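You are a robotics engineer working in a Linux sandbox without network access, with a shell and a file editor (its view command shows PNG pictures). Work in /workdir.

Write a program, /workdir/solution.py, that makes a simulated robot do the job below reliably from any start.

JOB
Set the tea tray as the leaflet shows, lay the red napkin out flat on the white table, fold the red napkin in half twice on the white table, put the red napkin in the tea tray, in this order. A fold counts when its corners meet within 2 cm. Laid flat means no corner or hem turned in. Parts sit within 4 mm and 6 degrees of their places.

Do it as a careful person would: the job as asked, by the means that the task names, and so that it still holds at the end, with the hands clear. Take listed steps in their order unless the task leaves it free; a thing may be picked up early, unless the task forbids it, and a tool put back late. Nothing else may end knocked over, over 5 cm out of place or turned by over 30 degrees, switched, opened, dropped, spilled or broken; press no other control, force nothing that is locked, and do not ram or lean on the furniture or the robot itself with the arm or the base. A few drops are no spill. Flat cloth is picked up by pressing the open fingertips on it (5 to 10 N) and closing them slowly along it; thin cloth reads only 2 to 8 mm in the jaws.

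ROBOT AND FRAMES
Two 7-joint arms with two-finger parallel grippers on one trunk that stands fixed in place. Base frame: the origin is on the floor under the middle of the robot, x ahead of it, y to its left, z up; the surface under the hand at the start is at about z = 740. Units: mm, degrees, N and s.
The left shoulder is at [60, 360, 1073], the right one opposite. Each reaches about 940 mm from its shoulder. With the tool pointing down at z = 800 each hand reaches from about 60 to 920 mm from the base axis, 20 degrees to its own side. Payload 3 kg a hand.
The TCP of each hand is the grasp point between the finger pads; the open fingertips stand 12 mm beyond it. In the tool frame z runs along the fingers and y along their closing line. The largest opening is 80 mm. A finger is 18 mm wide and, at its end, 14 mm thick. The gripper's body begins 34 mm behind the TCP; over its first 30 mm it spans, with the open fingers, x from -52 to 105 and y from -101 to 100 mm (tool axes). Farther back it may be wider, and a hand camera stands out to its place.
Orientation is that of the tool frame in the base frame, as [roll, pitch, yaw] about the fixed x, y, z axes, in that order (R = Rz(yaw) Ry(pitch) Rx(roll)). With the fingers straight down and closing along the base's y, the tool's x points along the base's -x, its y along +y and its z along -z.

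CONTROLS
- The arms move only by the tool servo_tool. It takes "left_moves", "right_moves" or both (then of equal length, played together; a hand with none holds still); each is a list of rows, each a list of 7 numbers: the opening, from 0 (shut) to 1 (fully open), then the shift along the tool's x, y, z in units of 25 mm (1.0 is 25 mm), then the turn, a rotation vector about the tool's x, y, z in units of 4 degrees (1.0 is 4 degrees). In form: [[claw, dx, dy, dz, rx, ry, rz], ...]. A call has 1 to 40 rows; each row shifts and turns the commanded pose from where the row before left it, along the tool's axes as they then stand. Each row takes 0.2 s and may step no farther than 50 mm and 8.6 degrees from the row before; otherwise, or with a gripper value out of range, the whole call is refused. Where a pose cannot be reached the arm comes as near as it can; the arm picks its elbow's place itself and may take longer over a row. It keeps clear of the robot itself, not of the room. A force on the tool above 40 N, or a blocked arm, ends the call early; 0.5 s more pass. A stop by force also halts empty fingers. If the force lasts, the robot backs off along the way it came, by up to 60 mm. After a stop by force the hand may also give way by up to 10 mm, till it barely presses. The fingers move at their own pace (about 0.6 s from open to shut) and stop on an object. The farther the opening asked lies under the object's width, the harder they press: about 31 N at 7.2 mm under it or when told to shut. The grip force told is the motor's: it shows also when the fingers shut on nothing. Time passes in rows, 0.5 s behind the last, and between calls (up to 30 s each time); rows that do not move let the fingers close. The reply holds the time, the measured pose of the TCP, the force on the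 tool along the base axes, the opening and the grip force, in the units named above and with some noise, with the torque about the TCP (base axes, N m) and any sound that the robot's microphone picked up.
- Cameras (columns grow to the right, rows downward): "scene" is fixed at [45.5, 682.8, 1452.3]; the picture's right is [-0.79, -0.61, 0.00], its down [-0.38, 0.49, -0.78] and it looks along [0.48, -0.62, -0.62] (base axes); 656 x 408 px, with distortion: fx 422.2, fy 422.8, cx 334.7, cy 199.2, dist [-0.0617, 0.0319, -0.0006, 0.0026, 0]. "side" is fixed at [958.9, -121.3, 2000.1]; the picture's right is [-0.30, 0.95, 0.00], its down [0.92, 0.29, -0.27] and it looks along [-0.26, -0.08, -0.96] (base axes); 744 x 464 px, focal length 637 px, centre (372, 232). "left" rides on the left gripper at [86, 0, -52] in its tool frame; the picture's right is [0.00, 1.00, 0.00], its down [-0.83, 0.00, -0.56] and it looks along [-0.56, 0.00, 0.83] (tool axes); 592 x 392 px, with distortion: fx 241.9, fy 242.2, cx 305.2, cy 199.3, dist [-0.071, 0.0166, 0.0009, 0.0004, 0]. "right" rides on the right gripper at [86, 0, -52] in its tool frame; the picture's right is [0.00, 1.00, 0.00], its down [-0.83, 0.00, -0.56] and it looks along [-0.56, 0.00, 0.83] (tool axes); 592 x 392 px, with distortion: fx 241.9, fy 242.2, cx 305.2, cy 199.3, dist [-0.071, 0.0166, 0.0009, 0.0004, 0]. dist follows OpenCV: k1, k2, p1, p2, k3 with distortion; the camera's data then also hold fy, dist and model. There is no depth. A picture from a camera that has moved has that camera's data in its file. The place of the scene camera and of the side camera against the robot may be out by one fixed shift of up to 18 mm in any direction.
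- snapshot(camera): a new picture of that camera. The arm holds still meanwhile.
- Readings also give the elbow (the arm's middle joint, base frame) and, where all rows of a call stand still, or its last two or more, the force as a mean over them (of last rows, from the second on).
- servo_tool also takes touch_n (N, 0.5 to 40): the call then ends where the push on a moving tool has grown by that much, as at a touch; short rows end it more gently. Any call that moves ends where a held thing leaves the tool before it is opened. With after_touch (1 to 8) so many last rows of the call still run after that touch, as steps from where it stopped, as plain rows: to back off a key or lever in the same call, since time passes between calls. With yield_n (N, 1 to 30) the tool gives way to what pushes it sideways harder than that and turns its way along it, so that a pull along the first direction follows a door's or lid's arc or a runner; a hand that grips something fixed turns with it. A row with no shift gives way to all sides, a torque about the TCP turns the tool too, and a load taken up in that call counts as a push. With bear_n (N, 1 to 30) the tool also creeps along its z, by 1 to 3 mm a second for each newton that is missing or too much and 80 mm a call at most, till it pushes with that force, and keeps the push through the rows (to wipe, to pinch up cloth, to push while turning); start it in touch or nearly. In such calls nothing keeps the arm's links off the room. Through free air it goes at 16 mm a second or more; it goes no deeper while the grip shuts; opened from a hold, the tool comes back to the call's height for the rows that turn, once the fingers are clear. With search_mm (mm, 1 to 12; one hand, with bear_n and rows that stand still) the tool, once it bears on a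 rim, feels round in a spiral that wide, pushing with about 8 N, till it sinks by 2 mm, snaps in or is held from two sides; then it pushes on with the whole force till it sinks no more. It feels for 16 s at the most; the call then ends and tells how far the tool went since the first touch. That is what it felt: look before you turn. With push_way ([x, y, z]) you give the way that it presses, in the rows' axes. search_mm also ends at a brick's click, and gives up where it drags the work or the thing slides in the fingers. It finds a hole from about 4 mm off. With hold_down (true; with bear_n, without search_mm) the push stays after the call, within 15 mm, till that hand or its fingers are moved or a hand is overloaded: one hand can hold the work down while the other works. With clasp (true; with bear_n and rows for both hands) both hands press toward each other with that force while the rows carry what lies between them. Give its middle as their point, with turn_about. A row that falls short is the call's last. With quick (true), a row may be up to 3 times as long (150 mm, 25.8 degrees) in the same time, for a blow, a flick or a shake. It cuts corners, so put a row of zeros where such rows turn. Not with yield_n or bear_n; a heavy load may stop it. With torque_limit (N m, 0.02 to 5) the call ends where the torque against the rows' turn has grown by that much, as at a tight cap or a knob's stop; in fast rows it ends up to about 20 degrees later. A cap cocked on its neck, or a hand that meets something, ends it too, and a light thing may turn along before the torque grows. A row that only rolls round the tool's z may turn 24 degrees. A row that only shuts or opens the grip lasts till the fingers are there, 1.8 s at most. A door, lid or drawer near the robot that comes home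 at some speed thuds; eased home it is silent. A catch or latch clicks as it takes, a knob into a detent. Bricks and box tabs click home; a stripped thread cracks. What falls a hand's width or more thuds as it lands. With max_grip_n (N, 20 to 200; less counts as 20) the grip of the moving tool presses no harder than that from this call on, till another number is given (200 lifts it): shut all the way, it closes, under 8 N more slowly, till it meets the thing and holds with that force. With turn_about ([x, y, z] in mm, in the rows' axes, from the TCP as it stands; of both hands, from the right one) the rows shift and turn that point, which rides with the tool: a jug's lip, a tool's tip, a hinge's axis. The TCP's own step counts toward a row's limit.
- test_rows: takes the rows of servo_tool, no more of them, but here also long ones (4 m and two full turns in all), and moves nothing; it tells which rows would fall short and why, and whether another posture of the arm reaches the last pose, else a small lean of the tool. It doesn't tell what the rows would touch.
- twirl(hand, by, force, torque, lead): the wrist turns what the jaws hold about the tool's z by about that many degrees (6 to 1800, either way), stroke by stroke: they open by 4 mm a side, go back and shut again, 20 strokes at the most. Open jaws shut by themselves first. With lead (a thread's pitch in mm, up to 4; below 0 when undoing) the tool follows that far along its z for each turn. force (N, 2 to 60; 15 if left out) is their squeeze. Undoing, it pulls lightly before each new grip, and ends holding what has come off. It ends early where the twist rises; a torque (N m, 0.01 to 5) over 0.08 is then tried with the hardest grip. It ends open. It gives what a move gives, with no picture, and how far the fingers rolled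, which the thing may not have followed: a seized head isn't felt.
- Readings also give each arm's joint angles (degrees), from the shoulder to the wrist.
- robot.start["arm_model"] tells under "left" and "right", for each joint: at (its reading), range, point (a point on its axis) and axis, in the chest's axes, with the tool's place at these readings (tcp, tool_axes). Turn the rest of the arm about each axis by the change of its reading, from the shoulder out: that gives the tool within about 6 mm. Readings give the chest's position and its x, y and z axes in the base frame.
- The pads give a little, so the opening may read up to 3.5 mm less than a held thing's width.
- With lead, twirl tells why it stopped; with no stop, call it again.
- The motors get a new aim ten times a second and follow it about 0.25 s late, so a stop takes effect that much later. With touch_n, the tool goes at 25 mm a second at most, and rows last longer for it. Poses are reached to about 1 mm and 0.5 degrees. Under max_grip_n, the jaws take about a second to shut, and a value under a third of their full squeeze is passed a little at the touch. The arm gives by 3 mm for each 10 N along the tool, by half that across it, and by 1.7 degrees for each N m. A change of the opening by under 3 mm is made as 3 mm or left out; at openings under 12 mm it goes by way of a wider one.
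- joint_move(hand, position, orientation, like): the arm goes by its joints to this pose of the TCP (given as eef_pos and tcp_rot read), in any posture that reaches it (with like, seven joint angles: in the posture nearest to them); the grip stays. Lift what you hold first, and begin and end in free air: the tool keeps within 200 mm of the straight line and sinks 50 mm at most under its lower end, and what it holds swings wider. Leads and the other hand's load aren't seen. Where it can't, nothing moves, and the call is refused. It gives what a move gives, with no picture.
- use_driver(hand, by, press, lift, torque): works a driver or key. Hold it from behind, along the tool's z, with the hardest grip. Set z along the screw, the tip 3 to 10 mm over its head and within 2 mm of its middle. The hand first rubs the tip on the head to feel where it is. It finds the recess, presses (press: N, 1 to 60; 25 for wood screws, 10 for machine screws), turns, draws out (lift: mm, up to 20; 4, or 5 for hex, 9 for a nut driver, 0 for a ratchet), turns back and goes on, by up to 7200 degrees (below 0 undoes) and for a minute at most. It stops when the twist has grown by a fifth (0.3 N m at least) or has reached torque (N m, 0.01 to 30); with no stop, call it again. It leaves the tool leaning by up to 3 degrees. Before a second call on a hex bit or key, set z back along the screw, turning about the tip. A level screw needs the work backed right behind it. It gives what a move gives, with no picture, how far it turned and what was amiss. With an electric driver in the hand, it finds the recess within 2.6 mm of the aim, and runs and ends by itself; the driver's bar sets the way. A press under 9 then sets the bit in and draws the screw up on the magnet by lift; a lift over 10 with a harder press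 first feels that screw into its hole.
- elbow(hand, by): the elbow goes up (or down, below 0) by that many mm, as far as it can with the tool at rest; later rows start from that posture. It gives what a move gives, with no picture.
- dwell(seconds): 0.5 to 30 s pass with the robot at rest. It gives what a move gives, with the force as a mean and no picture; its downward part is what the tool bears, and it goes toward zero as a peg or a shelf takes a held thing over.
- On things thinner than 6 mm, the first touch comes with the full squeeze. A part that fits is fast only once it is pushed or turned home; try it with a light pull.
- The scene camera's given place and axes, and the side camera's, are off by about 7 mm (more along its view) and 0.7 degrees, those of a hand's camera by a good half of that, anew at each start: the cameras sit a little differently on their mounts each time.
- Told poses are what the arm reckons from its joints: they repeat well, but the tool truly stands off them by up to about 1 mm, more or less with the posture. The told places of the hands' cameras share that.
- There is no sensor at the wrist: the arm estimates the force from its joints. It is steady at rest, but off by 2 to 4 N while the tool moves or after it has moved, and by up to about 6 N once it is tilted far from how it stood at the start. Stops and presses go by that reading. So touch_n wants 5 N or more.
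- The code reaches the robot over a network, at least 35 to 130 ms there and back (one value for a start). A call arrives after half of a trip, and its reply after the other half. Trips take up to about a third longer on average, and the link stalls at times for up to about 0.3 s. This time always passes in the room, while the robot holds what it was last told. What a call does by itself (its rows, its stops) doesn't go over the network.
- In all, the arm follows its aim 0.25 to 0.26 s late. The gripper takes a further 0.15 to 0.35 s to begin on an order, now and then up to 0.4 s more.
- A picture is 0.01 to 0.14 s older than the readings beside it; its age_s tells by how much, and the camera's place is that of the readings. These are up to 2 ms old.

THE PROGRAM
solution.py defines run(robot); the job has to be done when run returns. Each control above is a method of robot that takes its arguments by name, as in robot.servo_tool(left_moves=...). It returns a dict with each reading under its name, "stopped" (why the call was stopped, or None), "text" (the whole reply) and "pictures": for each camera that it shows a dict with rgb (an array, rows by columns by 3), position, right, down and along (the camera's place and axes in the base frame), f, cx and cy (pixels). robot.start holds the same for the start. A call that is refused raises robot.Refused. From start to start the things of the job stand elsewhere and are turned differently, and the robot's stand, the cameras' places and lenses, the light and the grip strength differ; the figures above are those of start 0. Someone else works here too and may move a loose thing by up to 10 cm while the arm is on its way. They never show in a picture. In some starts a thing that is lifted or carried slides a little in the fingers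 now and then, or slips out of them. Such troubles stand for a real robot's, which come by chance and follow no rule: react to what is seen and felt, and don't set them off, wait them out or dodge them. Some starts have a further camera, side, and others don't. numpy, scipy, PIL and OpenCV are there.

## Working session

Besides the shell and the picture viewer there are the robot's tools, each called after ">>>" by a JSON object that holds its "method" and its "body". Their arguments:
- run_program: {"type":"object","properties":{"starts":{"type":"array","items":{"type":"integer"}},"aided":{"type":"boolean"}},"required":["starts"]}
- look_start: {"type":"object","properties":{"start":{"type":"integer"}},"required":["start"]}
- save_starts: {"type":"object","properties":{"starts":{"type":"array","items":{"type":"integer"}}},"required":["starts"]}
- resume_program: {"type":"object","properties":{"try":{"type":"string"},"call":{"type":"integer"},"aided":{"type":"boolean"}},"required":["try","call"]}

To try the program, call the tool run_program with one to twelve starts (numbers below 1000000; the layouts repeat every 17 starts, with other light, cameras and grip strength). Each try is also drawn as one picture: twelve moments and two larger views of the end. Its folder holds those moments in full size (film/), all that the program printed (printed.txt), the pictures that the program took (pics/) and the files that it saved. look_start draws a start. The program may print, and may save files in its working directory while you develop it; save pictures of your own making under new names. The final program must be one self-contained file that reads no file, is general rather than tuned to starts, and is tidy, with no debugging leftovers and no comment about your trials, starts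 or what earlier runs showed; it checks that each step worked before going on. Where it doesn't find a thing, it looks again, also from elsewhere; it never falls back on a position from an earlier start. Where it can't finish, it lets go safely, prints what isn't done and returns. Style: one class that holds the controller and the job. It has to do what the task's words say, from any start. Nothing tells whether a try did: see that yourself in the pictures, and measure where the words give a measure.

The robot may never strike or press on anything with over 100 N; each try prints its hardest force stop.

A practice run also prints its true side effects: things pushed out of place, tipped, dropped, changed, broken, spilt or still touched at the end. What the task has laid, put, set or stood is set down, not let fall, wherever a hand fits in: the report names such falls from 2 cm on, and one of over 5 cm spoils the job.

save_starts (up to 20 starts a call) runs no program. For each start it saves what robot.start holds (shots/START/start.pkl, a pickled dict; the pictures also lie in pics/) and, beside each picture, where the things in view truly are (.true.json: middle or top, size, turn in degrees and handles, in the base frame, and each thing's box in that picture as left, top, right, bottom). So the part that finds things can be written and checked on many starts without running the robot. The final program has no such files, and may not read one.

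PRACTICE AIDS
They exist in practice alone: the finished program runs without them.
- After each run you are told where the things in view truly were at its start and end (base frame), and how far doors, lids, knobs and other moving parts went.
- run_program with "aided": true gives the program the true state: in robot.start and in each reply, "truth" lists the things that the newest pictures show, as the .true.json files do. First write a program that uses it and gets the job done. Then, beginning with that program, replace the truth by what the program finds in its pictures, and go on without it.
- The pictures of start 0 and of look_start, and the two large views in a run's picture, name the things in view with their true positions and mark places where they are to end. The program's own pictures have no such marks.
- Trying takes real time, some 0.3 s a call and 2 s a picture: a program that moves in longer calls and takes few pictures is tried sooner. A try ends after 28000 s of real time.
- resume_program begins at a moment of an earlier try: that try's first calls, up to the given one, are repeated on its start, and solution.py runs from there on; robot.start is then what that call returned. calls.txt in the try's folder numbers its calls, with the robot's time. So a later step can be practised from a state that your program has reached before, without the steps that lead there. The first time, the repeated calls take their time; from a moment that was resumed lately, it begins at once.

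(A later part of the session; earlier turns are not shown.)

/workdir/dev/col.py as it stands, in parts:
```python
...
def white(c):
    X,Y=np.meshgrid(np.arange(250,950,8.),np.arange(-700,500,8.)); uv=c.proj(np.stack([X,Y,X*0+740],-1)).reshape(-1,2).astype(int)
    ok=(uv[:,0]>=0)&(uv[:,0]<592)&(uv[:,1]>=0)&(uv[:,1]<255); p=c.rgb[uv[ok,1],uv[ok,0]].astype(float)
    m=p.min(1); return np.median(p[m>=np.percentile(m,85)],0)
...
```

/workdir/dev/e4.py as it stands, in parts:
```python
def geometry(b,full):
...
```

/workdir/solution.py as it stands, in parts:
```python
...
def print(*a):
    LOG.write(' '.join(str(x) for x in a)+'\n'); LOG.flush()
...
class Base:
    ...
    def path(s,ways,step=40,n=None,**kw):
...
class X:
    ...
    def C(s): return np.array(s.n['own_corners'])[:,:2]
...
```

View /workdir/v/a.png

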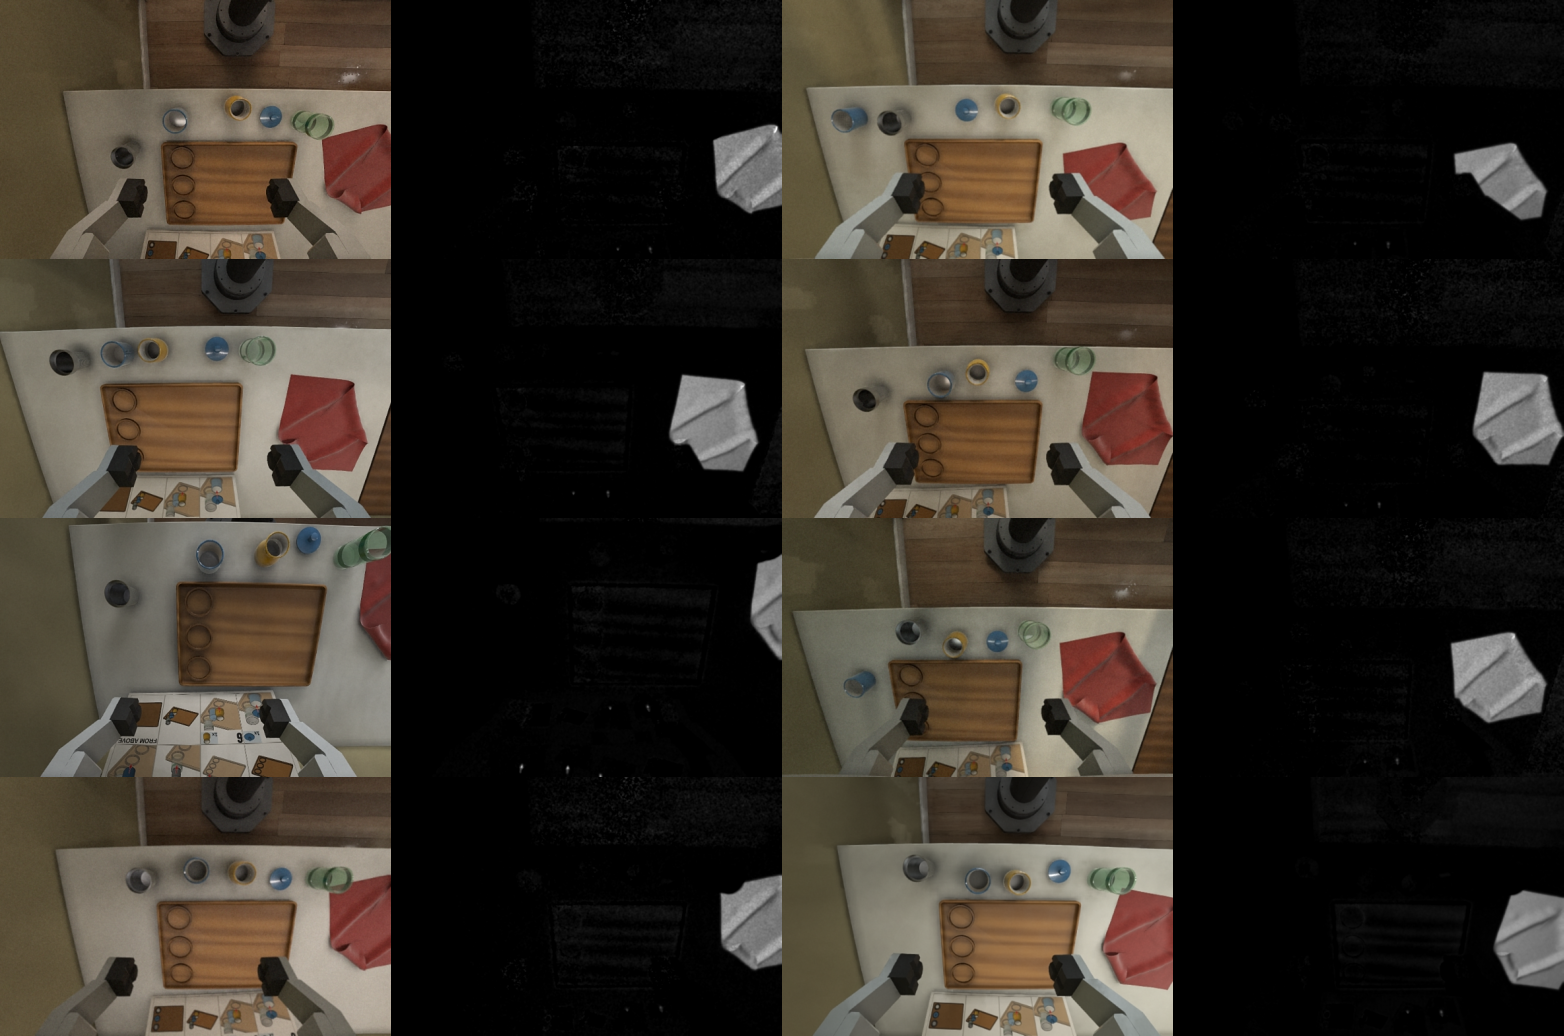

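```bash
mkdir -p /workdir/src; cd /workdir; cat > src/a_head.py <<'E'
"""Sets the tea tray, lays the napkin flat, folds it twice and puts it in the tray."""
import cv2
import numpy as np
from scipy.ndimage import gaussian_filter1d, map_coordinates
from scipy.optimize import least_squares
from scipy.spatial.transform import Rotation

HANDS = ("left", "right")
SHOULDER = {"left": np.array([60.0, 360.0]), "right": np.array([60.0, -360.0])}
TABLE = 740.0
TOUCH = TABLE + 12.5            # height of the TCP when the fingertips touch the table
TRAY_HALF = np.array([135.0, 185.0])
NAPKIN = 310.0


def turn(axis, degrees):
    """Rotation matrix about a base axis (by name) or about a vector."""
    vector = np.eye(3)["xyz".index(axis)] if isinstance(axis, str) else unit(axis)
    return Rotation.from_rotvec(vector * np.radians(degrees)).as_matrix()


def tool(yaw=0.0, tilt=0.0):
    """Fingers down; at yaw 0 they close along y. A positive tilt raises the camera."""
    return turn("z", yaw) @ np.diag([-1.0, 1.0, -1.0]) @ turn("y", tilt)


def at(xy, z):
    return np.array([xy[0], xy[1], z], float)


def unit(vector):
    return np.asarray(vector, float) / (np.linalg.norm(vector) + 1e-12)


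def heading(vector):
    return np.degrees(np.arctan2(vector[1], vector[0]))


def axes(degrees):
    """The x and y axes, as rows, of a frame turned in the table's plane."""
    return turn("z", degrees)[:2, :2].T


def wrap(degrees, period, middle=0.0):
    return (degrees - middle + period / 2) % period - period / 2 + middle


E
cat > src/b_core.py <<'E'
class TeaJob:
    """The controller (motion and cameras) and the job that is built on it."""

    def __init__(self, robot):
        self.robot = robot
        self.state = robot.start
        self.claw = {hand: 1.0 for hand in HANDS}
        self.mount = {hand: np.zeros(6) for hand in HANDS}
        self.white = {}
        self.tray = None
        self.near_edge = None
        self.left_edge = None

    # ---------------------------------------------------------------- motion

    def position(self, hand):
        return np.array(self.state[hand + "_eef_pos"], float)

    def orientation(self, hand):
        return Rotation.from_euler("xyz", self.state[hand + "_tcp_rot"], degrees=True).as_matrix()

    def opening(self, hand):
        return self.state[hand + "_opening"]

    def legs(self, hand, way):
        """Pairs of (position, orientation, claw) along a way; None keeps a value."""
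        before = (self.position(hand), self.orientation(hand), self.claw[hand])
        for point in way:
            after = tuple(old if new is None else new for old, new in zip(before, point))
            yield before, after
            before = after

    def rows(self, hand, way, counts):
        rows = []
        for ((p0, r0, c0), (p1, r1, c1)), count in zip(self.legs(hand, way), counts):
            spin = Rotation.from_matrix(r0.T @ r1).as_rotvec() / count
            for i in range(count):
                frame = r0 @ Rotation.from_rotvec(spin * i).as_matrix()
                rows.append([float(np.clip(c0 + (c1 - c0) * (i + 1) / count, 0, 1)),
                             *(frame.T @ (p1 - p0) / count / 25).tolist(),
                             *(np.degrees(spin) / 4).tolist()])
        return rows

    def move(self, ways, step=40.0, least=1, rest=2, **options):
        """Lead the hands along their ways together; True if no call was stopped."""
        counts = np.max([[max(np.linalg.norm(b[0] - a[0]) / step,
                              np.degrees(Rotation.from_matrix(a[1].T @ b[1]).magnitude()) / 8)
                          for a, b in self.legs(hand, way)] for hand, way in ways.items()], axis=0)
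        counts = np.maximum(np.ceil(counts), least).astype(int)
        rows = {hand: self.rows(hand, way, counts) for hand, way in ways.items()}
        for own in rows.values():
            own += [[own[-1][0]] + [0.0] * 6] * rest
        for first in range(0, counts.sum() + rest, 40):
            part = {hand: own[first:first + 40] for hand, own in rows.items()}
            self.state = self.robot.servo_tool(
                **{hand + "_moves": own for hand, own in part.items()}, **options)
            self.claw.update({hand: own[-1][0] for hand, own in part.items()})
            if self.state["stopped"]:
                return False
        return True

    def go(self, hand, *way, **options):
        return self.move({hand: way}, **options)

    def fly(self, hand, position, orientation, claw=None, clear=TABLE + 90, step=45.0):
        """Go up to a clear height, across and down; True if the hand got there."""
        here = self.position(hand)
        top = max(clear, min(here[2], position[2]))
        way = [(at(here, top), None, None)] if here[2] < top - 5 else []
        way.append((at(position, max(top, position[2])), orientation, claw))
        if position[2] < top:
            way.append((position, None, None))
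        self.go(hand, *way, step=step)
        return np.linalg.norm(self.position(hand) - position) < 8

    def park(self, hand):
        side = 1 if hand == "left" else -1
        self.fly(hand, np.array([430.0, 470.0 * side, 1060.0]), tool(0, 10), 1.0, clear=TABLE + 200)

    # --------------------------------------------------------------- cameras

    def look(self, hand):
        return self.view(hand, self.robot.snapshot(camera=hand)["pictures"][hand])

    def view(self, hand, picture):
        """A picture of a hand's camera, scaled so that the table is white, with its geometry."""
        u, _, vt = np.linalg.svd(np.array([picture[k] for k in ("right", "down", "along")], float))
        view = {"hand": hand, "place": np.array(picture["position"], float), "axes": u @ vt,
                "focal": np.array([picture["f"], picture.get("fy", picture["f"])]),
                "centre": np.array([picture["cx"], picture["cy"]]),
                "dist": np.array(picture.get("dist", [0.0] * 5), float),
                "rgb": np.asarray(picture["rgb"], np.float32)}
        if hand not in self.white:
            pixels = self.plan(view, view["rgb"], (250, 950, -750, 550), TABLE, 8.0, 255)
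            pixels = pixels[np.isfinite(pixels[..., 0])]
            level = pixels.min(axis=1)
            self.white[hand] = np.median(pixels[level >= np.percentile(level, 85)], axis=0)
        view["rgb"] = view["rgb"] / self.white[hand]
        logs = np.log(cv2.GaussianBlur(view["rgb"], (0, 0), 0.8) + 0.02)
        view["warm"] = logs[..., 0] - logs[..., 1]
        view["yellow"] = logs[..., 1] - logs[..., 2]
        return view

    def camera(self, view, mount=None):
        """Place and axes of a view's camera with the correction of its mount."""
        mount = self.mount[view["hand"]] if mount is None else mount
        return (view["place"] + mount[:3] @ view["axes"],
                Rotation.from_rotvec(np.radians(mount[3:])).as_matrix() @ view["axes"])

    def project(self, view, points, mount=None):
        place, frame = self.camera(view, mount)
        local = (points - place) @ frame.T
        depth = np.maximum(local[..., 2], 1e-3)
        x, y = local[..., 0] / depth, local[..., 1] / depth
        k1, k2, p1, p2 = view["dist"][:4]
        r2 = np.minimum(x * x + y * y, 4.0)
        gain = 1 + k1 * r2 + k2 * r2 * r2
        bent = np.stack([x * gain + 2 * p1 * x * y + p2 * (r2 + 2 * x * x),
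                         y * gain + 2 * p2 * x * y + p1 * (r2 + 2 * y * y)], axis=-1)
        return bent * view["focal"] + view["centre"]

    def plan(self, view, image, box, z, grain, last_row=None):
        """An image laid out on the plane at height z: rows along x, columns along y."""
        x, y = np.meshgrid(np.arange(box[0], box[1], grain), np.arange(box[2], box[3], grain),
                           indexing="ij")
        uv = self.project(view, np.stack([x, y, np.full_like(x, z)], axis=-1)).astype(np.float32)
        return cv2.remap(np.asarray(image[:last_row], np.float32), uv[..., 0], uv[..., 1],
                         cv2.INTER_LINEAR, borderValue=(np.nan,) * 3)

E
cat > src/e_flat.py <<'E'
    # ----------------------------------------------------- seeing the napkin

    def red_outline(self, view, around, z=TABLE + 1, reach=420.0):
        """Outline of the largest red patch on the plane at z, and whether all of it shows."""
        box = (around[0] - reach, around[0] + reach, around[1] - reach, around[1] + reach)
        score = self.plan(view, view["warm"] - 0.8 * view["yellow"], box, z, 1.5, 255)
        red = cv2.morphologyEx((score > 0.27).astype(np.uint8), cv2.MORPH_OPEN, np.ones((3, 3)))
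        patches = cv2.findContours(red, cv2.RETR_EXTERNAL, cv2.CHAIN_APPROX_NONE)[0]
        patch = max(patches, key=cv2.contourArea, default=None)
        if patch is None or cv2.contourArea(patch) < 800:
            return None, False
        cells = patch[:, 0, ::-1]
        unseen = cv2.dilate(np.isnan(score).astype(np.uint8), np.ones((5, 5)), borderValue=1)
        return cells * 1.5 + [box[0], box[2]], not unseen[cells[:, 0], cells[:, 1]].any()

    def shape(self, outline):
        """The rectangle that hugs an outline best, and how far the outline falls back from it."""
        def gaps(yaw):
            local = outline @ axes(yaw).T
            return np.minimum(local - local.min(axis=0), local.max(axis=0) - local).min(axis=1)

        yaw = max(np.arange(-45, 45, 0.5), key=lambda a: np.exp(-gaps(a) / 5).sum())
        local = outline @ axes(yaw).T
        low, high = local.min(axis=0), local.max(axis=0)
        box = np.array([low, [low[0], high[1]], high, [high[0], low[1]]]) @ axes(yaw)
        outward = np.array([[-1, -1], [-1, 1], [1, 1], [1, -1]])
        return {"outline": outline, "yaw": yaw, "centre": box.mean(axis=0), "size": high - low,
                "gaps": gaps(yaw), "area": cv2.contourArea(outline.astype(np.float32)),
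                "corners": outline[np.argmax(local @ outward.T, axis=0)]}

    def see_napkin(self, around, hand="left"):
        """Look at the napkin from above, from other places too until all of it shows."""
        for attempt in range(5):
            self.fly(hand, at(around - [25, 0], TABLE + 335 + 25 * attempt), tool(0, 10), 1.0)
            outline, whole = self.red_outline(self.look(hand), around)
            if whole:
                return self.shape(outline)
            if outline is None:
                around = around + [(-120, 0), (120, -200), (0, 400), (0, -200), (0, 0)][attempt]
            else:
                around = (outline.min(axis=0) + outline.max(axis=0)) / 2
        raise RuntimeError("the napkin cannot be found")

    # ------------------------------------------------------- laying it flat

    def work_spot(self):
        """Middle of the free part of the table beside the tray."""
        return np.array([self.near_edge + NAPKIN / 2 + 40,
                         (self.tray[1] + TRAY_HALF[1] + self.left_edge) / 2])

    def slide(self, start, goal, spin, yaw=0.0, claw=1.0, hand="left"):
        """Rest the open fingertips on the napkin and slide it over the table."""
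        self.fly(hand, at(start, TOUCH + 20), tool(yaw), claw)
        self.go(hand, (at(start, TOUCH + 4), None, None), rest=0)
        count = int(max(3, np.linalg.norm(goal - start) / 12, abs(spin) / 4))
        self.go(hand, (None, None, None), (at(goal, self.position(hand)[2]), tool(yaw + spin), None),
                least=[5, count], rest=1, bear_n=5)
        self.go(hand, (at(self.position(hand), TOUCH + 50), None, None), rest=0)

    def turned_in(self, napkin, round_number):
        """The place on the outline where the cloth is turned in most and the way out, or None."""
        outline, gaps = napkin["outline"], gaussian_filter1d(napkin["gaps"], 6, mode="wrap")
        lack = NAPKIN - napkin["size"]
        if gaps.max() > max(14, lack.max() / 2):
            i = int(gaps.argmax())
            along = unit(outline[(i + 20) % len(outline)] - outline[i - 20])
            out = np.array([along[1], -along[0]])
            return outline[i], out * np.sign(out @ (outline[i] - napkin["centre"]))
        if lack.max() < 20:
            return None
        k = int(lack.argmax())
        out = axes(napkin["yaw"])[k] * (1 if round_number // 3 % 2 else -1)
        aside = np.array([out[1], -out[0]]) * (round_number % 3 - 1) * 100
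        aim = napkin["centre"] + out * napkin["size"][k] / 2 + aside
        return outline[np.linalg.norm(outline - aim, axis=1).argmin()], out

    def brush(self, spot, out):
        """Roll a fold outward with the fingertips just above the table."""
        far = np.linalg.norm(spot - SHOULDER["left"]) > 740
        yaw = wrap(heading(out), 180, -20)
        pose = tool(yaw, -12 * np.sign(axes(yaw)[0] @ (spot - SHOULDER["left"])) if far else 0)
        height = TOUCH + (5.5 if far else 4.0)
        start, end = spot - out * self.BACK, spot + out * self.ON
        self.fly("left", at(start, height + 25), pose, self.WIDE)
        self.go("left", (at(start, height), None, None), (at(end, height), None, None),
                (at(end + out * 8, height + 40), None, None), step=12, rest=0)

    def lay_flat(self, napkin):
        """Brush out whatever is turned in until the napkin is a full square on the work spot."""
        home = self.work_spot()
        for round_number in range(40):
            fold = self.turned_in(napkin, round_number)
            goal = home - (fold[1] * 20 if fold else 0)
            off = np.linalg.norm(napkin["centre"] - goal)
            if off > (45 if fold else 15) or abs(napkin["yaw"]) > (12 if fold else 4):
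                self.slide(napkin["centre"], goal, -napkin["yaw"])
            elif fold:
                self.brush(*fold)
            else:
                return napkin
            napkin = self.see_napkin(home)
        raise RuntimeError("the napkin does not lie flat")

E
cat > dev/hook.py <<'E'

import pickle, time
LOG=open('log.txt','w')
def log(*a):
    LOG.write(' '.join(str(np.round(x,1).tolist()) if isinstance(x,(np.ndarray,np.floating,float)) else str(x) for x in a)+'\n'); LOG.flush()
GLASS={(531,30):0,(505,-33):1,(459,-109):2,(481,-27):3,(372,-89):4,(466,-47):5,(416,10):6,(322,116):7,(434,-35):8,(511,-114):9,(419,82):10,(480,73):11,(501,-24):12,(483,23):13,(481,67):14,(387,93):15,(406,2):16}
class Spy:
    def __init__(s,r): s.r=r; s.start=r.start; s.Refused=r.Refused; s.T={}; s.pics=[]; s.last=r.start; s.note(r.start); s.n=0; s.tag=''
    def note(s,r):
        for x in r.get('truth') or []: s.T[x['name']+('_top' if 'top' in x else '')]=x
    def __getattr__(s,k):
        def call(**kw):
            r=getattr(s.r,k)(**kw); s.n+=1
            import sys; f=sys._getframe(1); chain=[]
            while f and len(chain)<5: chain.append(f.f_code.co_name); f=f.f_back
            chain=[c for c in chain if c not in('move','go','look','fly','run','<module>','_run_code')]
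            if k=='snapshot':
                s.note(r); s.pics.append((kw['camera'],'/'.join(chain)+s.tag,r,{a:b for a,b in s.last.items() if a!='pictures'}))
                with open('log.pks','ab') as o: pickle.dump(s.pics[-1],o)
                log(f'  #{s.n} snap',kw['camera'],len(s.pics)-1,'/'.join(chain))
            elif k=='servo_tool':
                s.last=r
                for h in('left','right'):
                    if h+'_moves' in kw: log(f"  #{s.n} [{r['clock']:.0f}] {'/'.join(chain[:2])} {h} n={len(kw[h+'_moves'])} {r[h+'_eef_pos']} {r[h+'_tcp_rot']} F {r[h+'_contact_force']} open {r[h+'_opening']}",'STOP '+r['stopped'][:110] if r['stopped'] else '')
                ex=[l[:200] for l in r['text'].split('\n') if not l.startswith(('left','right','clock','chest','head','stop'))]
                if ex: log('     TEXT',ex)
            return r
        return call
E
cat > dev/nap_dev.py <<'E'
class Dev(TeaJob):
    BACK,ON,WIDE=45,20,.4
    def truth(s,tag):
        n=s.robot.T['red napkin']; C=np.array(n['own_corners'])
        log('NAP',tag,(C-[*s.tray[:2],740]).astype(int).tolist(),'open',n['lies_open'],'top',n['top_z'],{k:v for k,v in n.items() if k not in('own_corners','lies_open','top_z','name','corners','box','centre')} or ''); return C[:,:2]
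    def see_napkin(s,around,hand='left'):
        n=super().see_napkin(around,hand); s.truth(f"c{np.round(n['centre']-s.tray[:2])} yaw {n['yaw']} size {n['size'].round()} gap {n['gaps'].max():.0f} area {n['area']/310**2:.2f}"); return n
    def setup(s):
        T=s.robot.T; s.tray=np.array(T['tea tray']['centre'][:2]+[0.]); s.near_edge=s.tray[0]-263; s.left_edge=s.tray[1]+628
        g=np.array(T['tea glass']['centre']); s.L=GLASS.get((int(g[0]),int(g[1])))
        if s.L is None: return
        s.park('left'); t=s.tray[:2]+[86.5,-129]
        s.fly('right',at(g,880),tool(),1,clear=900); s.go('right',(at(g,808),None,None),(None,None,0),rest=1)
        s.fly('right',at(t,822),tool(),0,clear=900); s.go('right',(at(t,815.5),None,None),(None,None,1),step=4)
        g=np.array(T['sugar pot lid']['centre']); t=s.tray[:2]+[0,-129]
        s.fly('right',at(g,830),tool(90),.55,clear=900); s.go('right',(at(g,767),None,None),(None,None,0),rest=1)
        s.fly('right',at(t,782),tool(90),0,clear=900); s.go('right',(at(t,774.5),None,None),(None,None,.55),step=4)
        s.park('right')
E
cat > dev/e7.py <<'E'
class X(Dev):
    def both(s,pts,Q,claw=None,**kw): return s.move({h:[(p[h],Q[h],claw) for p in pts] for h in Q},**kw)
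    def fold(s,A,B,Q,inset,H,end,zend,w=28,tag='f',lean=0):
        """A,B: hand->xy of the edge points to take and to reach"""
        u=unit(sum(B[h]-A[h] for h in A)); g={h:A[h]+u*inset for h in A}
        s.both([{h:at(g[h],900) for h in A}],Q,w/80); s.both([{h:at(g[h],772) for h in A}],Q); s.both([{h:at(g[h],757) for h in A}],Q,rest=0)
        s.move({h:[(None,None,None),(None,None,0)] for h in A},least=[5,4],rest=2,bear_n=7)
        log('PINCH',[s.opening(h) for h in A])
        e={h:B[h]-u*end for h in A}; ax=[-u[1],u[0],0]
        ts=np.linspace(0,1,13)[1:]
        ways={h:[(at(g[h]+(e[h]-g[h])*(1-np.cos(np.pi*t))/2,753+H*np.sin(np.pi*t)+zend*t),turn(ax,lean*t)@Q[h],0) for t in ts] for h in A}
        s.move({h:w[:7] for h,w in ways.items()},step=20); [s.look(h) for h in A]; s.truth('mid')
        s.move({h:w[7:] for h,w in ways.items()},step=20); [s.look(h) for h in A]; s.truth('end')
        log('HOLD',[s.opening(h) for h in A])
        s.move({h:[(None,None,.3),(None,None,None),(at(e[h]+u*20,830),None,None)] for h in A},least=[1,2,4],rest=0)
def run(robot):
    s=X(Spy(robot)); s.setup(); L=s.L
    s.WIDE={6:.4,2:.9,4:.4,8:.9,12:.6,16:.6}[L]
    inset,H,end,zend,g2={6:(26,120,35,8,'mid'),2:(26,90,35,8,'corner'),4:(26,140,35,15,'two'),8:(22,120,30,8,'two'),12:(30,120,40,8,'midlow'),16:(26,120,35,8,'two')}[L]
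    n=s.lay_flat(s.see_napkin(s.work_spot())); C=s.truth('flat')
    if L==6:
        s.both([{'left':at(C[2]+[100,0],900),'right':at(C[3]+[100,0],900)}],{'left':tool(-90),'right':tool(90)})
        for name,ql,qr in(('out',tool(-90),tool(90)),('out10',tool(-90,-10),tool(90,-10)),('out20',tool(-90,-20),tool(90,-20))):
            m=(C[2]+C[3])/2+[30,0]; ts=np.arange(220,59,-10)
            ways={'left':[(at(m+[0,d/2],760),ql,0.) for d in ts],'right':[(at(m-[0,d/2],760),qr,0.) for d in ts]}
            log('TEST',name,s.robot.test_rows(**{h+'_moves':s.rows(h,w,[1]*len(w)) for h,w in ways.items()})['text'][:700])
    v=unit(C[2]-C[3]); yaw=heading(v)-90
    s.fold({'left':C[2]-v*14,'right':C[3]+v*14},{'left':C[1]-v*14,'right':C[0]+v*14},{'left':tool(yaw-90),'right':tool(yaw+90)},inset,H,end,zend)
    s.park('right'); n=s.see_napkin(s.work_spot()+[50,0]); C=s.truth('fold1'); log('ERR1',C[3]-C[0],C[2]-C[1])
    if g2=='two':
        s.slide(n['centre'],s.work_spot(),-90-n['yaw'],yaw=45,claw=.8); n=s.see_napkin(s.work_spot()); K=n['corners']; v=unit(K[1]-K[0]); yaw=heading(v)-90
        tl={4:-10,8:-15,16:-20}[L]
        s.fold({'left':K[1]-v*18,'right':K[0]+v*14},{'left':K[2]-v*18,'right':K[3]+v*14},{'left':tool(yaw-90,tl),'right':tool(yaw+90,tl)},inset,H,end,zend)
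        s.park('right')
    else:
        K=n['corners']; d=16 if g2=='corner' else 60; u=axes(n['yaw'])[0]
        s.fold({'left':K[2]-u*d},{'left':K[3]-u*d},{'left':tool(n['yaw'])},inset,80 if g2=='midlow' else H,end,zend)
    n=s.see_napkin(s.work_spot()+[50,0]); C=s.truth('fold2'); log('ERR2',C-C.mean(0),np.linalg.norm(C[:,None]-C,axis=2).max())
E
cat src/a_head.py src/b_core.py src/e_flat.py dev/hook.py dev/nap_dev.py dev/e7.py > solution.py
cat > /tmp/t.py <<'E'
import sys,pickle,os; os.chdir('/tmp'); sys.path.insert(0,'/workdir')
from solution import *
L=pickle.load(open('/workdir/runs/007_start6/log.pkl','rb'))+pickle.load(open('/workdir/runs/007_start16/log.pkl','rb'))
class R: start={}
j=TeaJob(R)
for c,t,r,l in L:
    if c!='left' or t in'fg': continue
    v=j.view(c,r['pictures'][c]); o,w=j.red_outline(v,np.array([550,190.])); n=j.shape(o)
    print(t,w,n['yaw'],n['centre'].round(),n['size'].round(),n['gaps'].max().round(),round(n['area']/310**2,2),np.round(j.turned_in(n,0) or 0,1).tolist())
print(n['corners'],[x['own_corners'] for x in r['truth'] if 'napk' in x['name']])
E
python3 /tmp/t.py
```

```text
slid False 2.0 [550. 201.] [295. 300.] 82.0 0.7 [[485.5, 268.0], [-0.5, 0.8]]
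stroke 0 False 0.0 [551. 196.] [290. 309.] 84.0 0.76 [[491.5, 268.0], [-0.6, 0.8]]
stroke 2 True 0.0 [535. 217.] [306. 300.] 68.0 0.83 [[454.0, 301.0], [-0.5, 0.9]]
stroke 2 True -2.5 [521. 234.] [308. 302.] 58.0 0.85 [[436.0, 332.5], [-0.3, 1.0]]
stroke 2 False -7.0 [516. 245.] [311. 303.] 56.0 0.84 [[436.0, 352.0], [-0.1, 1.0]]
stroke 2 False -7.0 [516. 245.] [311. 303.] 42.0 0.86 [[451.0, 364.0], [0.1, 1.0]]
stroke 2 False -7.0 [516. 245.] [311. 303.] 42.0 0.86 [[445.0, 364.0], [0.1, 1.0]]
stroke 2 False -7.0 [516. 245.] [311. 303.] 42.0 0.86 [[445.0, 365.5], [0.1, 1.0]]
stroke 2 False -7.0 [516. 245.] [311. 303.] 42.0 0.86 [[446.5, 364.0], [0.1, 1.0]]
stroke 2 False -7.0 [516. 245.] [311. 303.] 42.0 0.86 [[446.5, 365.5], [0.1, 1.0]]
stroke 2 False -7.0 [516. 245.] [310. 303.] 42.0 0.86 [[446.5, 365.5], [0.1, 1.0]]
stroke 2 False -7.0 [516. 245.] [311. 303.] 42.0 0.86 [[446.5, 365.5], [0.1, 1.0]]
stroke 2 False -7.0 [516. 245.] [310. 303.] 42.0 0.86 [[446.5, 365.5], [0.1, 1.0]]
square False -9.0 [537. 217.] [311. 304.] 44.0 0.84 [[472.0, 337.0], [0.1, 1.0]]
fold1 True -6.5 [456. 207.] [133. 270.] 12.0 0.34 [[382.0, 115.0], [-1.0, 0.1]]
fold2 True -6.0 [458. 207.] [137. 270.] 14.0 0.35 [[382.0, 115.0], [-1.0, 0.1]]
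slid False 0.0 [552. 196.] [291. 306.] 80.0 0.71 [[487.0, 271.0], [-0.5, 0.8]]
stroke 2 False 0.0 [540. 209.] [308. 298.] 62.0 0.78 [[452.5, 298.0], [-0.4, 0.9]]
stroke 0 False 0.0 [554. 182.] [280. 302.] 64.0 0.75 [[481.0, 269.5], [-0.4, 0.9]]
stroke 2 False 0.0 [543. 205.] [304. 303.] 52.0 0.82 [[448.0, 307.0], [-0.4, 0.9]]
stroke 2 False -4.0 [537. 232.] [310. 313.] 49.0 0.87 [[635.5, 118.0], [0.6, -0.8]]
stroke 0 False -7.5 [554. 212.] [315. 314.] 50.0 0.9 [[464.5, 334.0], [-0.4, 0.9]]
stroke 2 False -9.0 [539. 234.] [315. 315.] 21.0 0.96 [[695.5, 337.0], [1.0, 0.2]]
square False 0.0 [529. 198.] [303. 316.] 10.0 0.95 0
fold1 False 0.0 [535. 198.] [297. 312.] 10.0 0.92 0
fold2 False 0.5 [539. 198.] [306. 312.] 12.0 0.95 0
[[395.5  41.5]
 [392.5 349. ]
 [691.  343. ]
 [692.5  46. ]] [[[701.0, 44.0, 741.0], [704.0, 341.0, 741.0], [392.0, 351.0, 741.0], [392.0, 40.0, 741.0]]]
```

>>> {"method": "run_program", "body": {"starts": [2,4,6,8,12,16], "aided": true}}

```text
start 2: the program ran to its end; ended at 166 s after 79 calls; force stops 1, the hardest at 40 N; side effects: none; picture: runs/008_start2/film.png
truly, at the start (base frame, mm): tea glass middle [459.0, -109.0, 784.0], turned 72.0 degrees; tea infuser middle [479.0, -538.0, 776.0], turned -97.0 degrees; sugar pot middle [464.0, -427.0, 768.0], turned -91.0 degrees; sugar pot lid middle [456.0, -192.0, 756.0], turned 86.0 degrees; milk jug middle [457.0, -340.0, 774.0], turned -67.0 degrees; red napkin middle [684.0, 133.0, 744.0], its own corners [[712.0, 90.0, 741.0], [843.0, 268.0, 741.0], [643.0, 113.0, 741.0], [520.0, 8.0, 741.0]], 71% lying open; white table top [725.0, -217.0, 740.0], turned 90.0 degrees; tea tray top [675.0, -262.0, 747.0], turned -90.0 degrees; tea tray middle [675.0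, -310.0, 750.0], turned -90.0 degrees; pizza box lid flap middle [608.0, 440.0, 741.0], turned to 0.0 degrees (shut 90.0, open 0.0)
truly, at the end (base frame, mm): tea glass middle [765.0, -439.0, 791.0], turned 73.0 degrees; tea infuser middle [479.0, -538.0, 776.0], turned -97.0 degrees; sugar pot middle [464.0, -427.0, 768.0], turned -91.0 degrees; sugar pot lid middle [678.0, -440.0, 763.0], turned 76.0 degrees; milk jug middle [457.0, -340.0, 774.0], turned -67.0 degrees; red napkin middle [636.0, 43.0, 744.0], its own corners [[769.0, -81.0, 742.0], [771.0, -33.0, 747.0], [594.0, 215.0, 741.0], [464.0, -43.0, 741.0]], 63% lying open; white table top [725.0, -217.0, 740.0], turned 90.0 degrees; tea tray top [677.0, -262.0, 747.0], turned -90.0 degrees; tea tray middle [677.0, -310.0, 750.0], turned -90.0 degrees
truly, parts that move: pizza box lid flap turns from 90 (shut) to 0 (open) degrees: 0 at the start, 0 to 0 on the way, 0 at the end; pizza box right lid wing turns from 90 (shut) to 0 (open) degrees: 0 at the start, 0 to 0 on the way, 0 at the end; pizza box lid turns from 90 (shut) to 0 (open) degrees: 0 at the start, 0 to 0 on the way, 0 at the end; pizza box right back ear turns from 90 (shut) to 0 (open) degrees: 0 at the start, 0 to 0 on the way, 0 at the end; pizza box back wall turns from 90 (shut) to 0 (open) degrees: -0 at the start, -0 to -0 on the way, -0 at the end; pizza box left lid wing turns from 90 (shut) to 0 (open) degrees: 0 at the start, 0 to 0 on the way, 0 at the end

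start 4: the program ran to its end; ended at 188 s after 88 calls; force stops 2, the hardest at 40 N; side effects: none; picture: runs/008_start4/film.png
truly, at the start (base frame, mm): tea glass middle [372.0, -89.0, 784.0], turned 69.0 degrees; tea infuser middle [379.0, -534.0, 776.0], turned -179.0 degrees; sugar pot middle [490.0, -608.0, 768.0], turned -135.0 degrees; sugar pot lid middle [388.0, -200.0, 756.0], turned 163.0 degrees; milk jug middle [329.0, -315.0, 774.0], turned 27.0 degrees; red napkin middle [588.0, 85.0, 744.0], its own corners [[623.0, 48.0, 741.0], [724.0, 243.0, 741.0], [551.0, 58.0, 741.0], [447.0, -65.0, 741.0]], 70% lying open; white table top [625.0, -217.0, 740.0], turned 90.0 degrees; tea tray top [575.0, -262.0, 747.0], turned -90.0 degrees; tea tray middle [575.0, -310.0, 750.0], turned -90.0 degrees
truly, at the end (base frame, mm): tea glass middle [667.0, -440.0, 791.0], turned 70.0 degrees; tea infuser middle [379.0, -534.0, 776.0], turned -179.0 degrees; sugar pot middle [490.0, -608.0, 768.0], turned -135.0 degrees; sugar pot lid middle [582.0, -440.0, 763.0], turned 164.0 degrees; milk jug middle [329.0, -315.0, 774.0], turned 27.0 degrees; red napkin middle [574.0, 139.0, 747.0], its own corners [[655.0, 19.0, 748.0], [689.0, 40.0, 741.0], [581.0, 297.0, 741.0], [557.0, 260.0, 745.0]], 41% lying open; white table top [625.0, -217.0, 740.0], turned 90.0 degrees; tea tray top [577.0, -262.0, 747.0], turned -90.0 degrees; tea tray middle [577.0, -310.0, 750.0], turned -90.0 degrees
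truly, parts that move: pizza box lid flap turns from 90 (shut) to 0 (open) degrees: 0 at the start, 0 to 0 on the way, 0 at the end; pizza box right lid wing turns from 90 (shut) to 0 (open) degrees: 0 at the start, 0 to 0 on the way, 0 at the end; pizza box lid turns from 90 (shut) to 0 (open) degrees: 0 at the start, 0 to 0 on the way, 0 at the end; pizza box left lid wing turns from 90 (shut) to 0 (open) degrees: 0 at the start, 0 to 0 on the way, 0 at the end; pizza box right back ear turns from 90 (shut) to 0 (open) degrees: 0 at the start, 0 to 0 on the way, 0 at the end; pizza box back wall turns from 90 (shut) to 0 (open) degrees: -0 at the start, -0 to -0 on the way, -0 at the end; pizza box left back ear turns from 90 (shut) to 0 (open) degrees: 0 at the start, 0 to 0 on the way, 0 at the end

start 6: the program ran to its end; ended at 173 s after 81 calls; force stops 1, the hardest at 40 N; side effects: none; picture: runs/008_start6/film.png
truly, at the start (base frame, mm): tea glass middle [416.0, 10.0, 784.0], turned 124.0 degrees; tea infuser middle [437.0, -465.0, 776.0], turned 53.0 degrees; sugar pot middle [417.0, -356.0, 768.0], turned 29.0 degrees; sugar pot lid middle [424.0, -104.0, 756.0], turned 105.0 degrees; milk jug middle [437.0, -193.0, 774.0], turned 101.0 degrees; red napkin middle [546.0, 214.0, 744.0], its own corners [[584.0, 180.0, 741.0], [671.0, 381.0, 741.0], [512.0, 185.0, 741.0], [416.0, 53.0, 741.0]], 70% lying open; white table top [675.0, -117.0, 740.0], turned 90.0 degrees; tea tray top [625.0, -162.0, 747.0], turned -90.0 degrees; tea tray middle [625.0, -210.0, 750.0], turned -90.0 degrees; leaflet middle [891.0, -250.0, 873.0], turned -87.0 degrees
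truly, at the end (base frame, mm): tea glass middle [715.0, -338.0, 791.0], turned 123.0 degrees; tea infuser middle [437.0, -465.0, 776.0], turned 53.0 degrees; sugar pot middle [417.0, -356.0, 768.0], turned 29.0 degrees; sugar pot lid middle [631.0, -339.0, 763.0], turned 102.0 degrees; milk jug middle [437.0, -193.0, 774.0], turned 101.0 degrees; red napkin middle [572.0, 143.0, 744.0], its own corners [[725.0, 61.0, 741.0], [633.0, 145.0, 742.0], [536.0, 280.0, 749.0], [417.0, 48.0, 741.0]], 53% lying open; white table top [675.0, -117.0, 740.0], turned 90.0 degrees; tea tray top [626.0, -162.0, 747.0], turned -90.0 degrees
truly, parts that move: pizza box lid flap turns from 90 (shut) to 0 (open) degrees: 0 at the start, 0 to 0 on the way, 0 at the end; pizza box right lid wing turns from 90 (shut) to 0 (open) degrees: 0 at the start, 0 to 0 on the way, 0 at the end; pizza box lid turns from 90 (shut) to 0 (open) degrees: 0 at the start, 0 to 0 on the way, 0 at the end; pizza box left lid wing turns from 90 (shut) to 0 (open) degrees: 0 at the start, 0 to 0 on the way, 0 at the end

start 8: the program ran to its end; ended at 197 s after 94 calls; force stops 2, the hardest at 41 N; side effects: none; picture: runs/008_start8/film.png
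truly, at the start (base frame, mm): tea glass middle [434.0, -35.0, 784.0], turned 114.0 degrees; tea infuser middle [467.0, -451.0, 776.0], turned 146.0 degrees; sugar pot middle [435.0, -319.0, 768.0], turned 94.0 degrees; sugar pot lid middle [401.0, -123.0, 756.0], turned 77.0 degrees; milk jug middle [443.0, -208.0, 774.0], turned -90.0 degrees; red napkin middle [637.0, 171.0, 744.0], its own corners [[671.0, 133.0, 741.0], [777.0, 326.0, 741.0], [600.0, 146.0, 741.0], [492.0, 25.0, 741.0]], 70% lying open; white table top [675.0, -117.0, 740.0], turned 90.0 degrees; tea tray top [625.0, -162.0, 747.0], turned -90.0 degrees; tea tray middle [625.0, -210.0, 750.0], turned -90.0 degrees; leaflet middle [892.0, -188.0, 873.0], turned -89.0 degrees
truly, at the end (base frame, mm): tea glass middle [715.0, -339.0, 791.0], turned 113.0 degrees; tea infuser middle [467.0, -451.0, 776.0], turned 146.0 degrees; sugar pot middle [435.0, -319.0, 768.0], turned 94.0 degrees; sugar pot lid middle [626.0, -340.0, 763.0], turned 79.0 degrees; milk jug middle [443.0, -208.0, 774.0], turned -90.0 degrees; red napkin middle [619.0, 177.0, 752.0], its own corners [[688.0, 109.0, 774.0], [716.0, 98.0, 741.0], [591.0, 319.0, 741.0], [694.0, 178.0, 754.0]], 31% lying open; white table top [675.0, -117.0, 740.0], turned 90.0 degrees; tea tray top [626.0, -162.0, 747.0], turned -90.0 degrees
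truly, parts that move: pizza box lid flap turns from 90 (shut) to 0 (open) degrees: 0 at the start, 0 to 0 on the way, 0 at the end; pizza box right lid wing turns from 90 (shut) to 0 (open) degrees: 0 at the start, 0 to 0 on the way, 0 at the end; pizza box lid turns from 90 (shut) to 0 (open) degrees: 0 at the start, 0 to 0 on the way, 0 at the end; pizza box left lid wing turns from 90 (shut) to 0 (open) degrees: 0 at the start, 0 to 0 on the way, 0 at the end; pizza box back wall turns from 90 (shut) to 0 (open) degrees: -0 at the start, -0 to -0 on the way, -0 at the end

start 12: the program ran to its end; ended at 160 s after 73 calls; force stops 0; side effects: none; picture: runs/008_start12/film.png
truly, at the start (base frame, mm): tea glass middle [501.0, -24.0, 784.0], turned 87.0 degrees; tea infuser middle [470.0, -502.0, 776.0], turned -30.0 degrees; sugar pot middle [420.0, -335.0, 768.0], turned 45.0 degrees; sugar pot lid middle [414.0, -101.0, 756.0], turned 109.0 degrees; milk jug middle [423.0, -228.0, 774.0], turned 96.0 degrees; red napkin middle [651.0, 157.0, 744.0], its own corners [[678.0, 115.0, 741.0], [816.0, 285.0, 741.0], [609.0, 139.0, 741.0], [481.0, 39.0, 741.0]], 70% lying open; white table top [675.0, -167.0, 740.0], turned 90.0 degrees; tea tray top [625.0, -212.0, 747.0], turned -90.0 degrees; tea tray middle [625.0, -260.0, 750.0], turned -90.0 degrees; leaflet middle [874.0, -157.0, 873.0], turned -90.0 degrees
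truly, at the end (base frame, mm): tea glass middle [735.0, -423.0, 797.0], turned 80.0 degrees; tea infuser middle [470.0, -502.0, 776.0], turned -30.0 degrees; sugar pot middle [420.0, -335.0, 768.0], turned 45.0 degrees; sugar pot lid middle [418.0, -101.0, 756.0], turned 92.0 degrees; milk jug middle [423.0, -228.0, 774.0], turned 96.0 degrees; red napkin middle [617.0, 101.0, 744.0], its own corners [[778.0, -4.0, 741.0], [678.0, 283.0, 741.0], [443.0, 127.0, 742.0], [648.0, 1.0, 742.0]], 65% lying open; white table top [675.0, -167.0, 740.0], turned 90.0 degrees; tea tray top [632.0, -221.0, 747.0], turned -90.0 degrees; tea tray middle [632.0, -269.0, 750.0], turned -90.0 degrees
truly, parts that move: pizza box lid flap turns from 90 (shut) to 0 (open) degrees: 0 at the start, 0 to 0 on the way, 0 at the end; pizza box right lid wing turns from 90 (shut) to 0 (open) degrees: 0 at the start, 0 to 0 on the way, 0 at the end; pizza box lid turns from 90 (shut) to 0 (open) degrees: 0 at the start, 0 to 0 on the way, 0 at the end; pizza box left lid wing turns from 90 (shut) to 0 (open) degrees: 0 at the start, 0 to 0 on the way, 0 at the end; pizza box back wall turns from 90 (shut) to 0 (open) degrees: -0 at the start, -0 to -0 on the way, -0 at the end

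start 16: the program ran to its end; ended at 175 s after 80 calls; force stops 1, the hardest at 40 N; side effects: none; picture: runs/008_start16/film.png
truly, at the start (base frame, mm): tea glass middle [406.0, 2.0, 784.0], turned 94.0 degrees; tea infuser middle [416.0, -468.0, 776.0], turned -29.0 degrees; sugar pot middle [425.0, -294.0, 768.0], turned 115.0 degrees; sugar pot lid middle [407.0, -94.0, 756.0], turned 47.0 degrees; milk jug middle [382.0, -188.0, 774.0], turned -86.0 degrees; red napkin middle [613.0, 210.0, 744.0], its own corners [[648.0, 173.0, 741.0], [750.0, 368.0, 741.0], [577.0, 184.0, 741.0], [471.0, 61.0, 741.0]], 71% lying open; white table top [675.0, -117.0, 740.0], turned 90.0 degrees; tea tray top [625.0, -162.0, 747.0], turned -90.0 degrees; tea tray middle [625.0, -210.0, 750.0], turned -90.0 degrees; pizza box lid flap middle [558.0, 540.0, 741.0], turned to 0.0 degrees (shut 90.0, open 0.0)
truly, at the end (base frame, mm): tea glass middle [716.0, -339.0, 791.0], turned 98.0 degrees; tea infuser middle [416.0, -468.0, 776.0], turned -29.0 degrees; sugar pot middle [425.0, -294.0, 768.0], turned 115.0 degrees; sugar pot lid middle [628.0, -340.0, 763.0], turned 49.0 degrees; milk jug middle [382.0, -188.0, 774.0], turned -86.0 degrees; red napkin middle [611.0, 225.0, 744.0], its own corners [[671.0, 90.0, 744.0], [721.0, 94.0, 741.0], [625.0, 394.0, 741.0], [607.0, 341.0, 775.0]], 46% lying open; white table top [675.0, -117.0, 740.0], turned 90.0 degrees; tea tray top [626.0, -162.0, 747.0], turned -90.0 degrees
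truly, parts that move: pizza box lid flap turns from 90 (shut) to 0 (open) degrees: 0 at the start, 0 to 0 on the way, 0 at the end; pizza box right lid wing turns from 90 (shut) to 0 (open) degrees: 0 at the start, 0 to 0 on the way, 0 at the end; pizza box lid turns from 90 (shut) to 0 (open) degrees: 0 at the start, 0 to 0 on the way, 0 at the end; pizza box left lid wing turns from 90 (shut) to 0 (open) degrees: 0 at the start, 0 to 0 on the way, 0 at the end; pizza box back wall turns from 90 (shut) to 0 (open) degrees: -0 at the start, -0 to -0 on the way, -0 at the end; pizza box left back ear turns from 90 (shut) to 0 (open) degrees: 0 at the start, 0 to 0 on the way, 0 at the end
```

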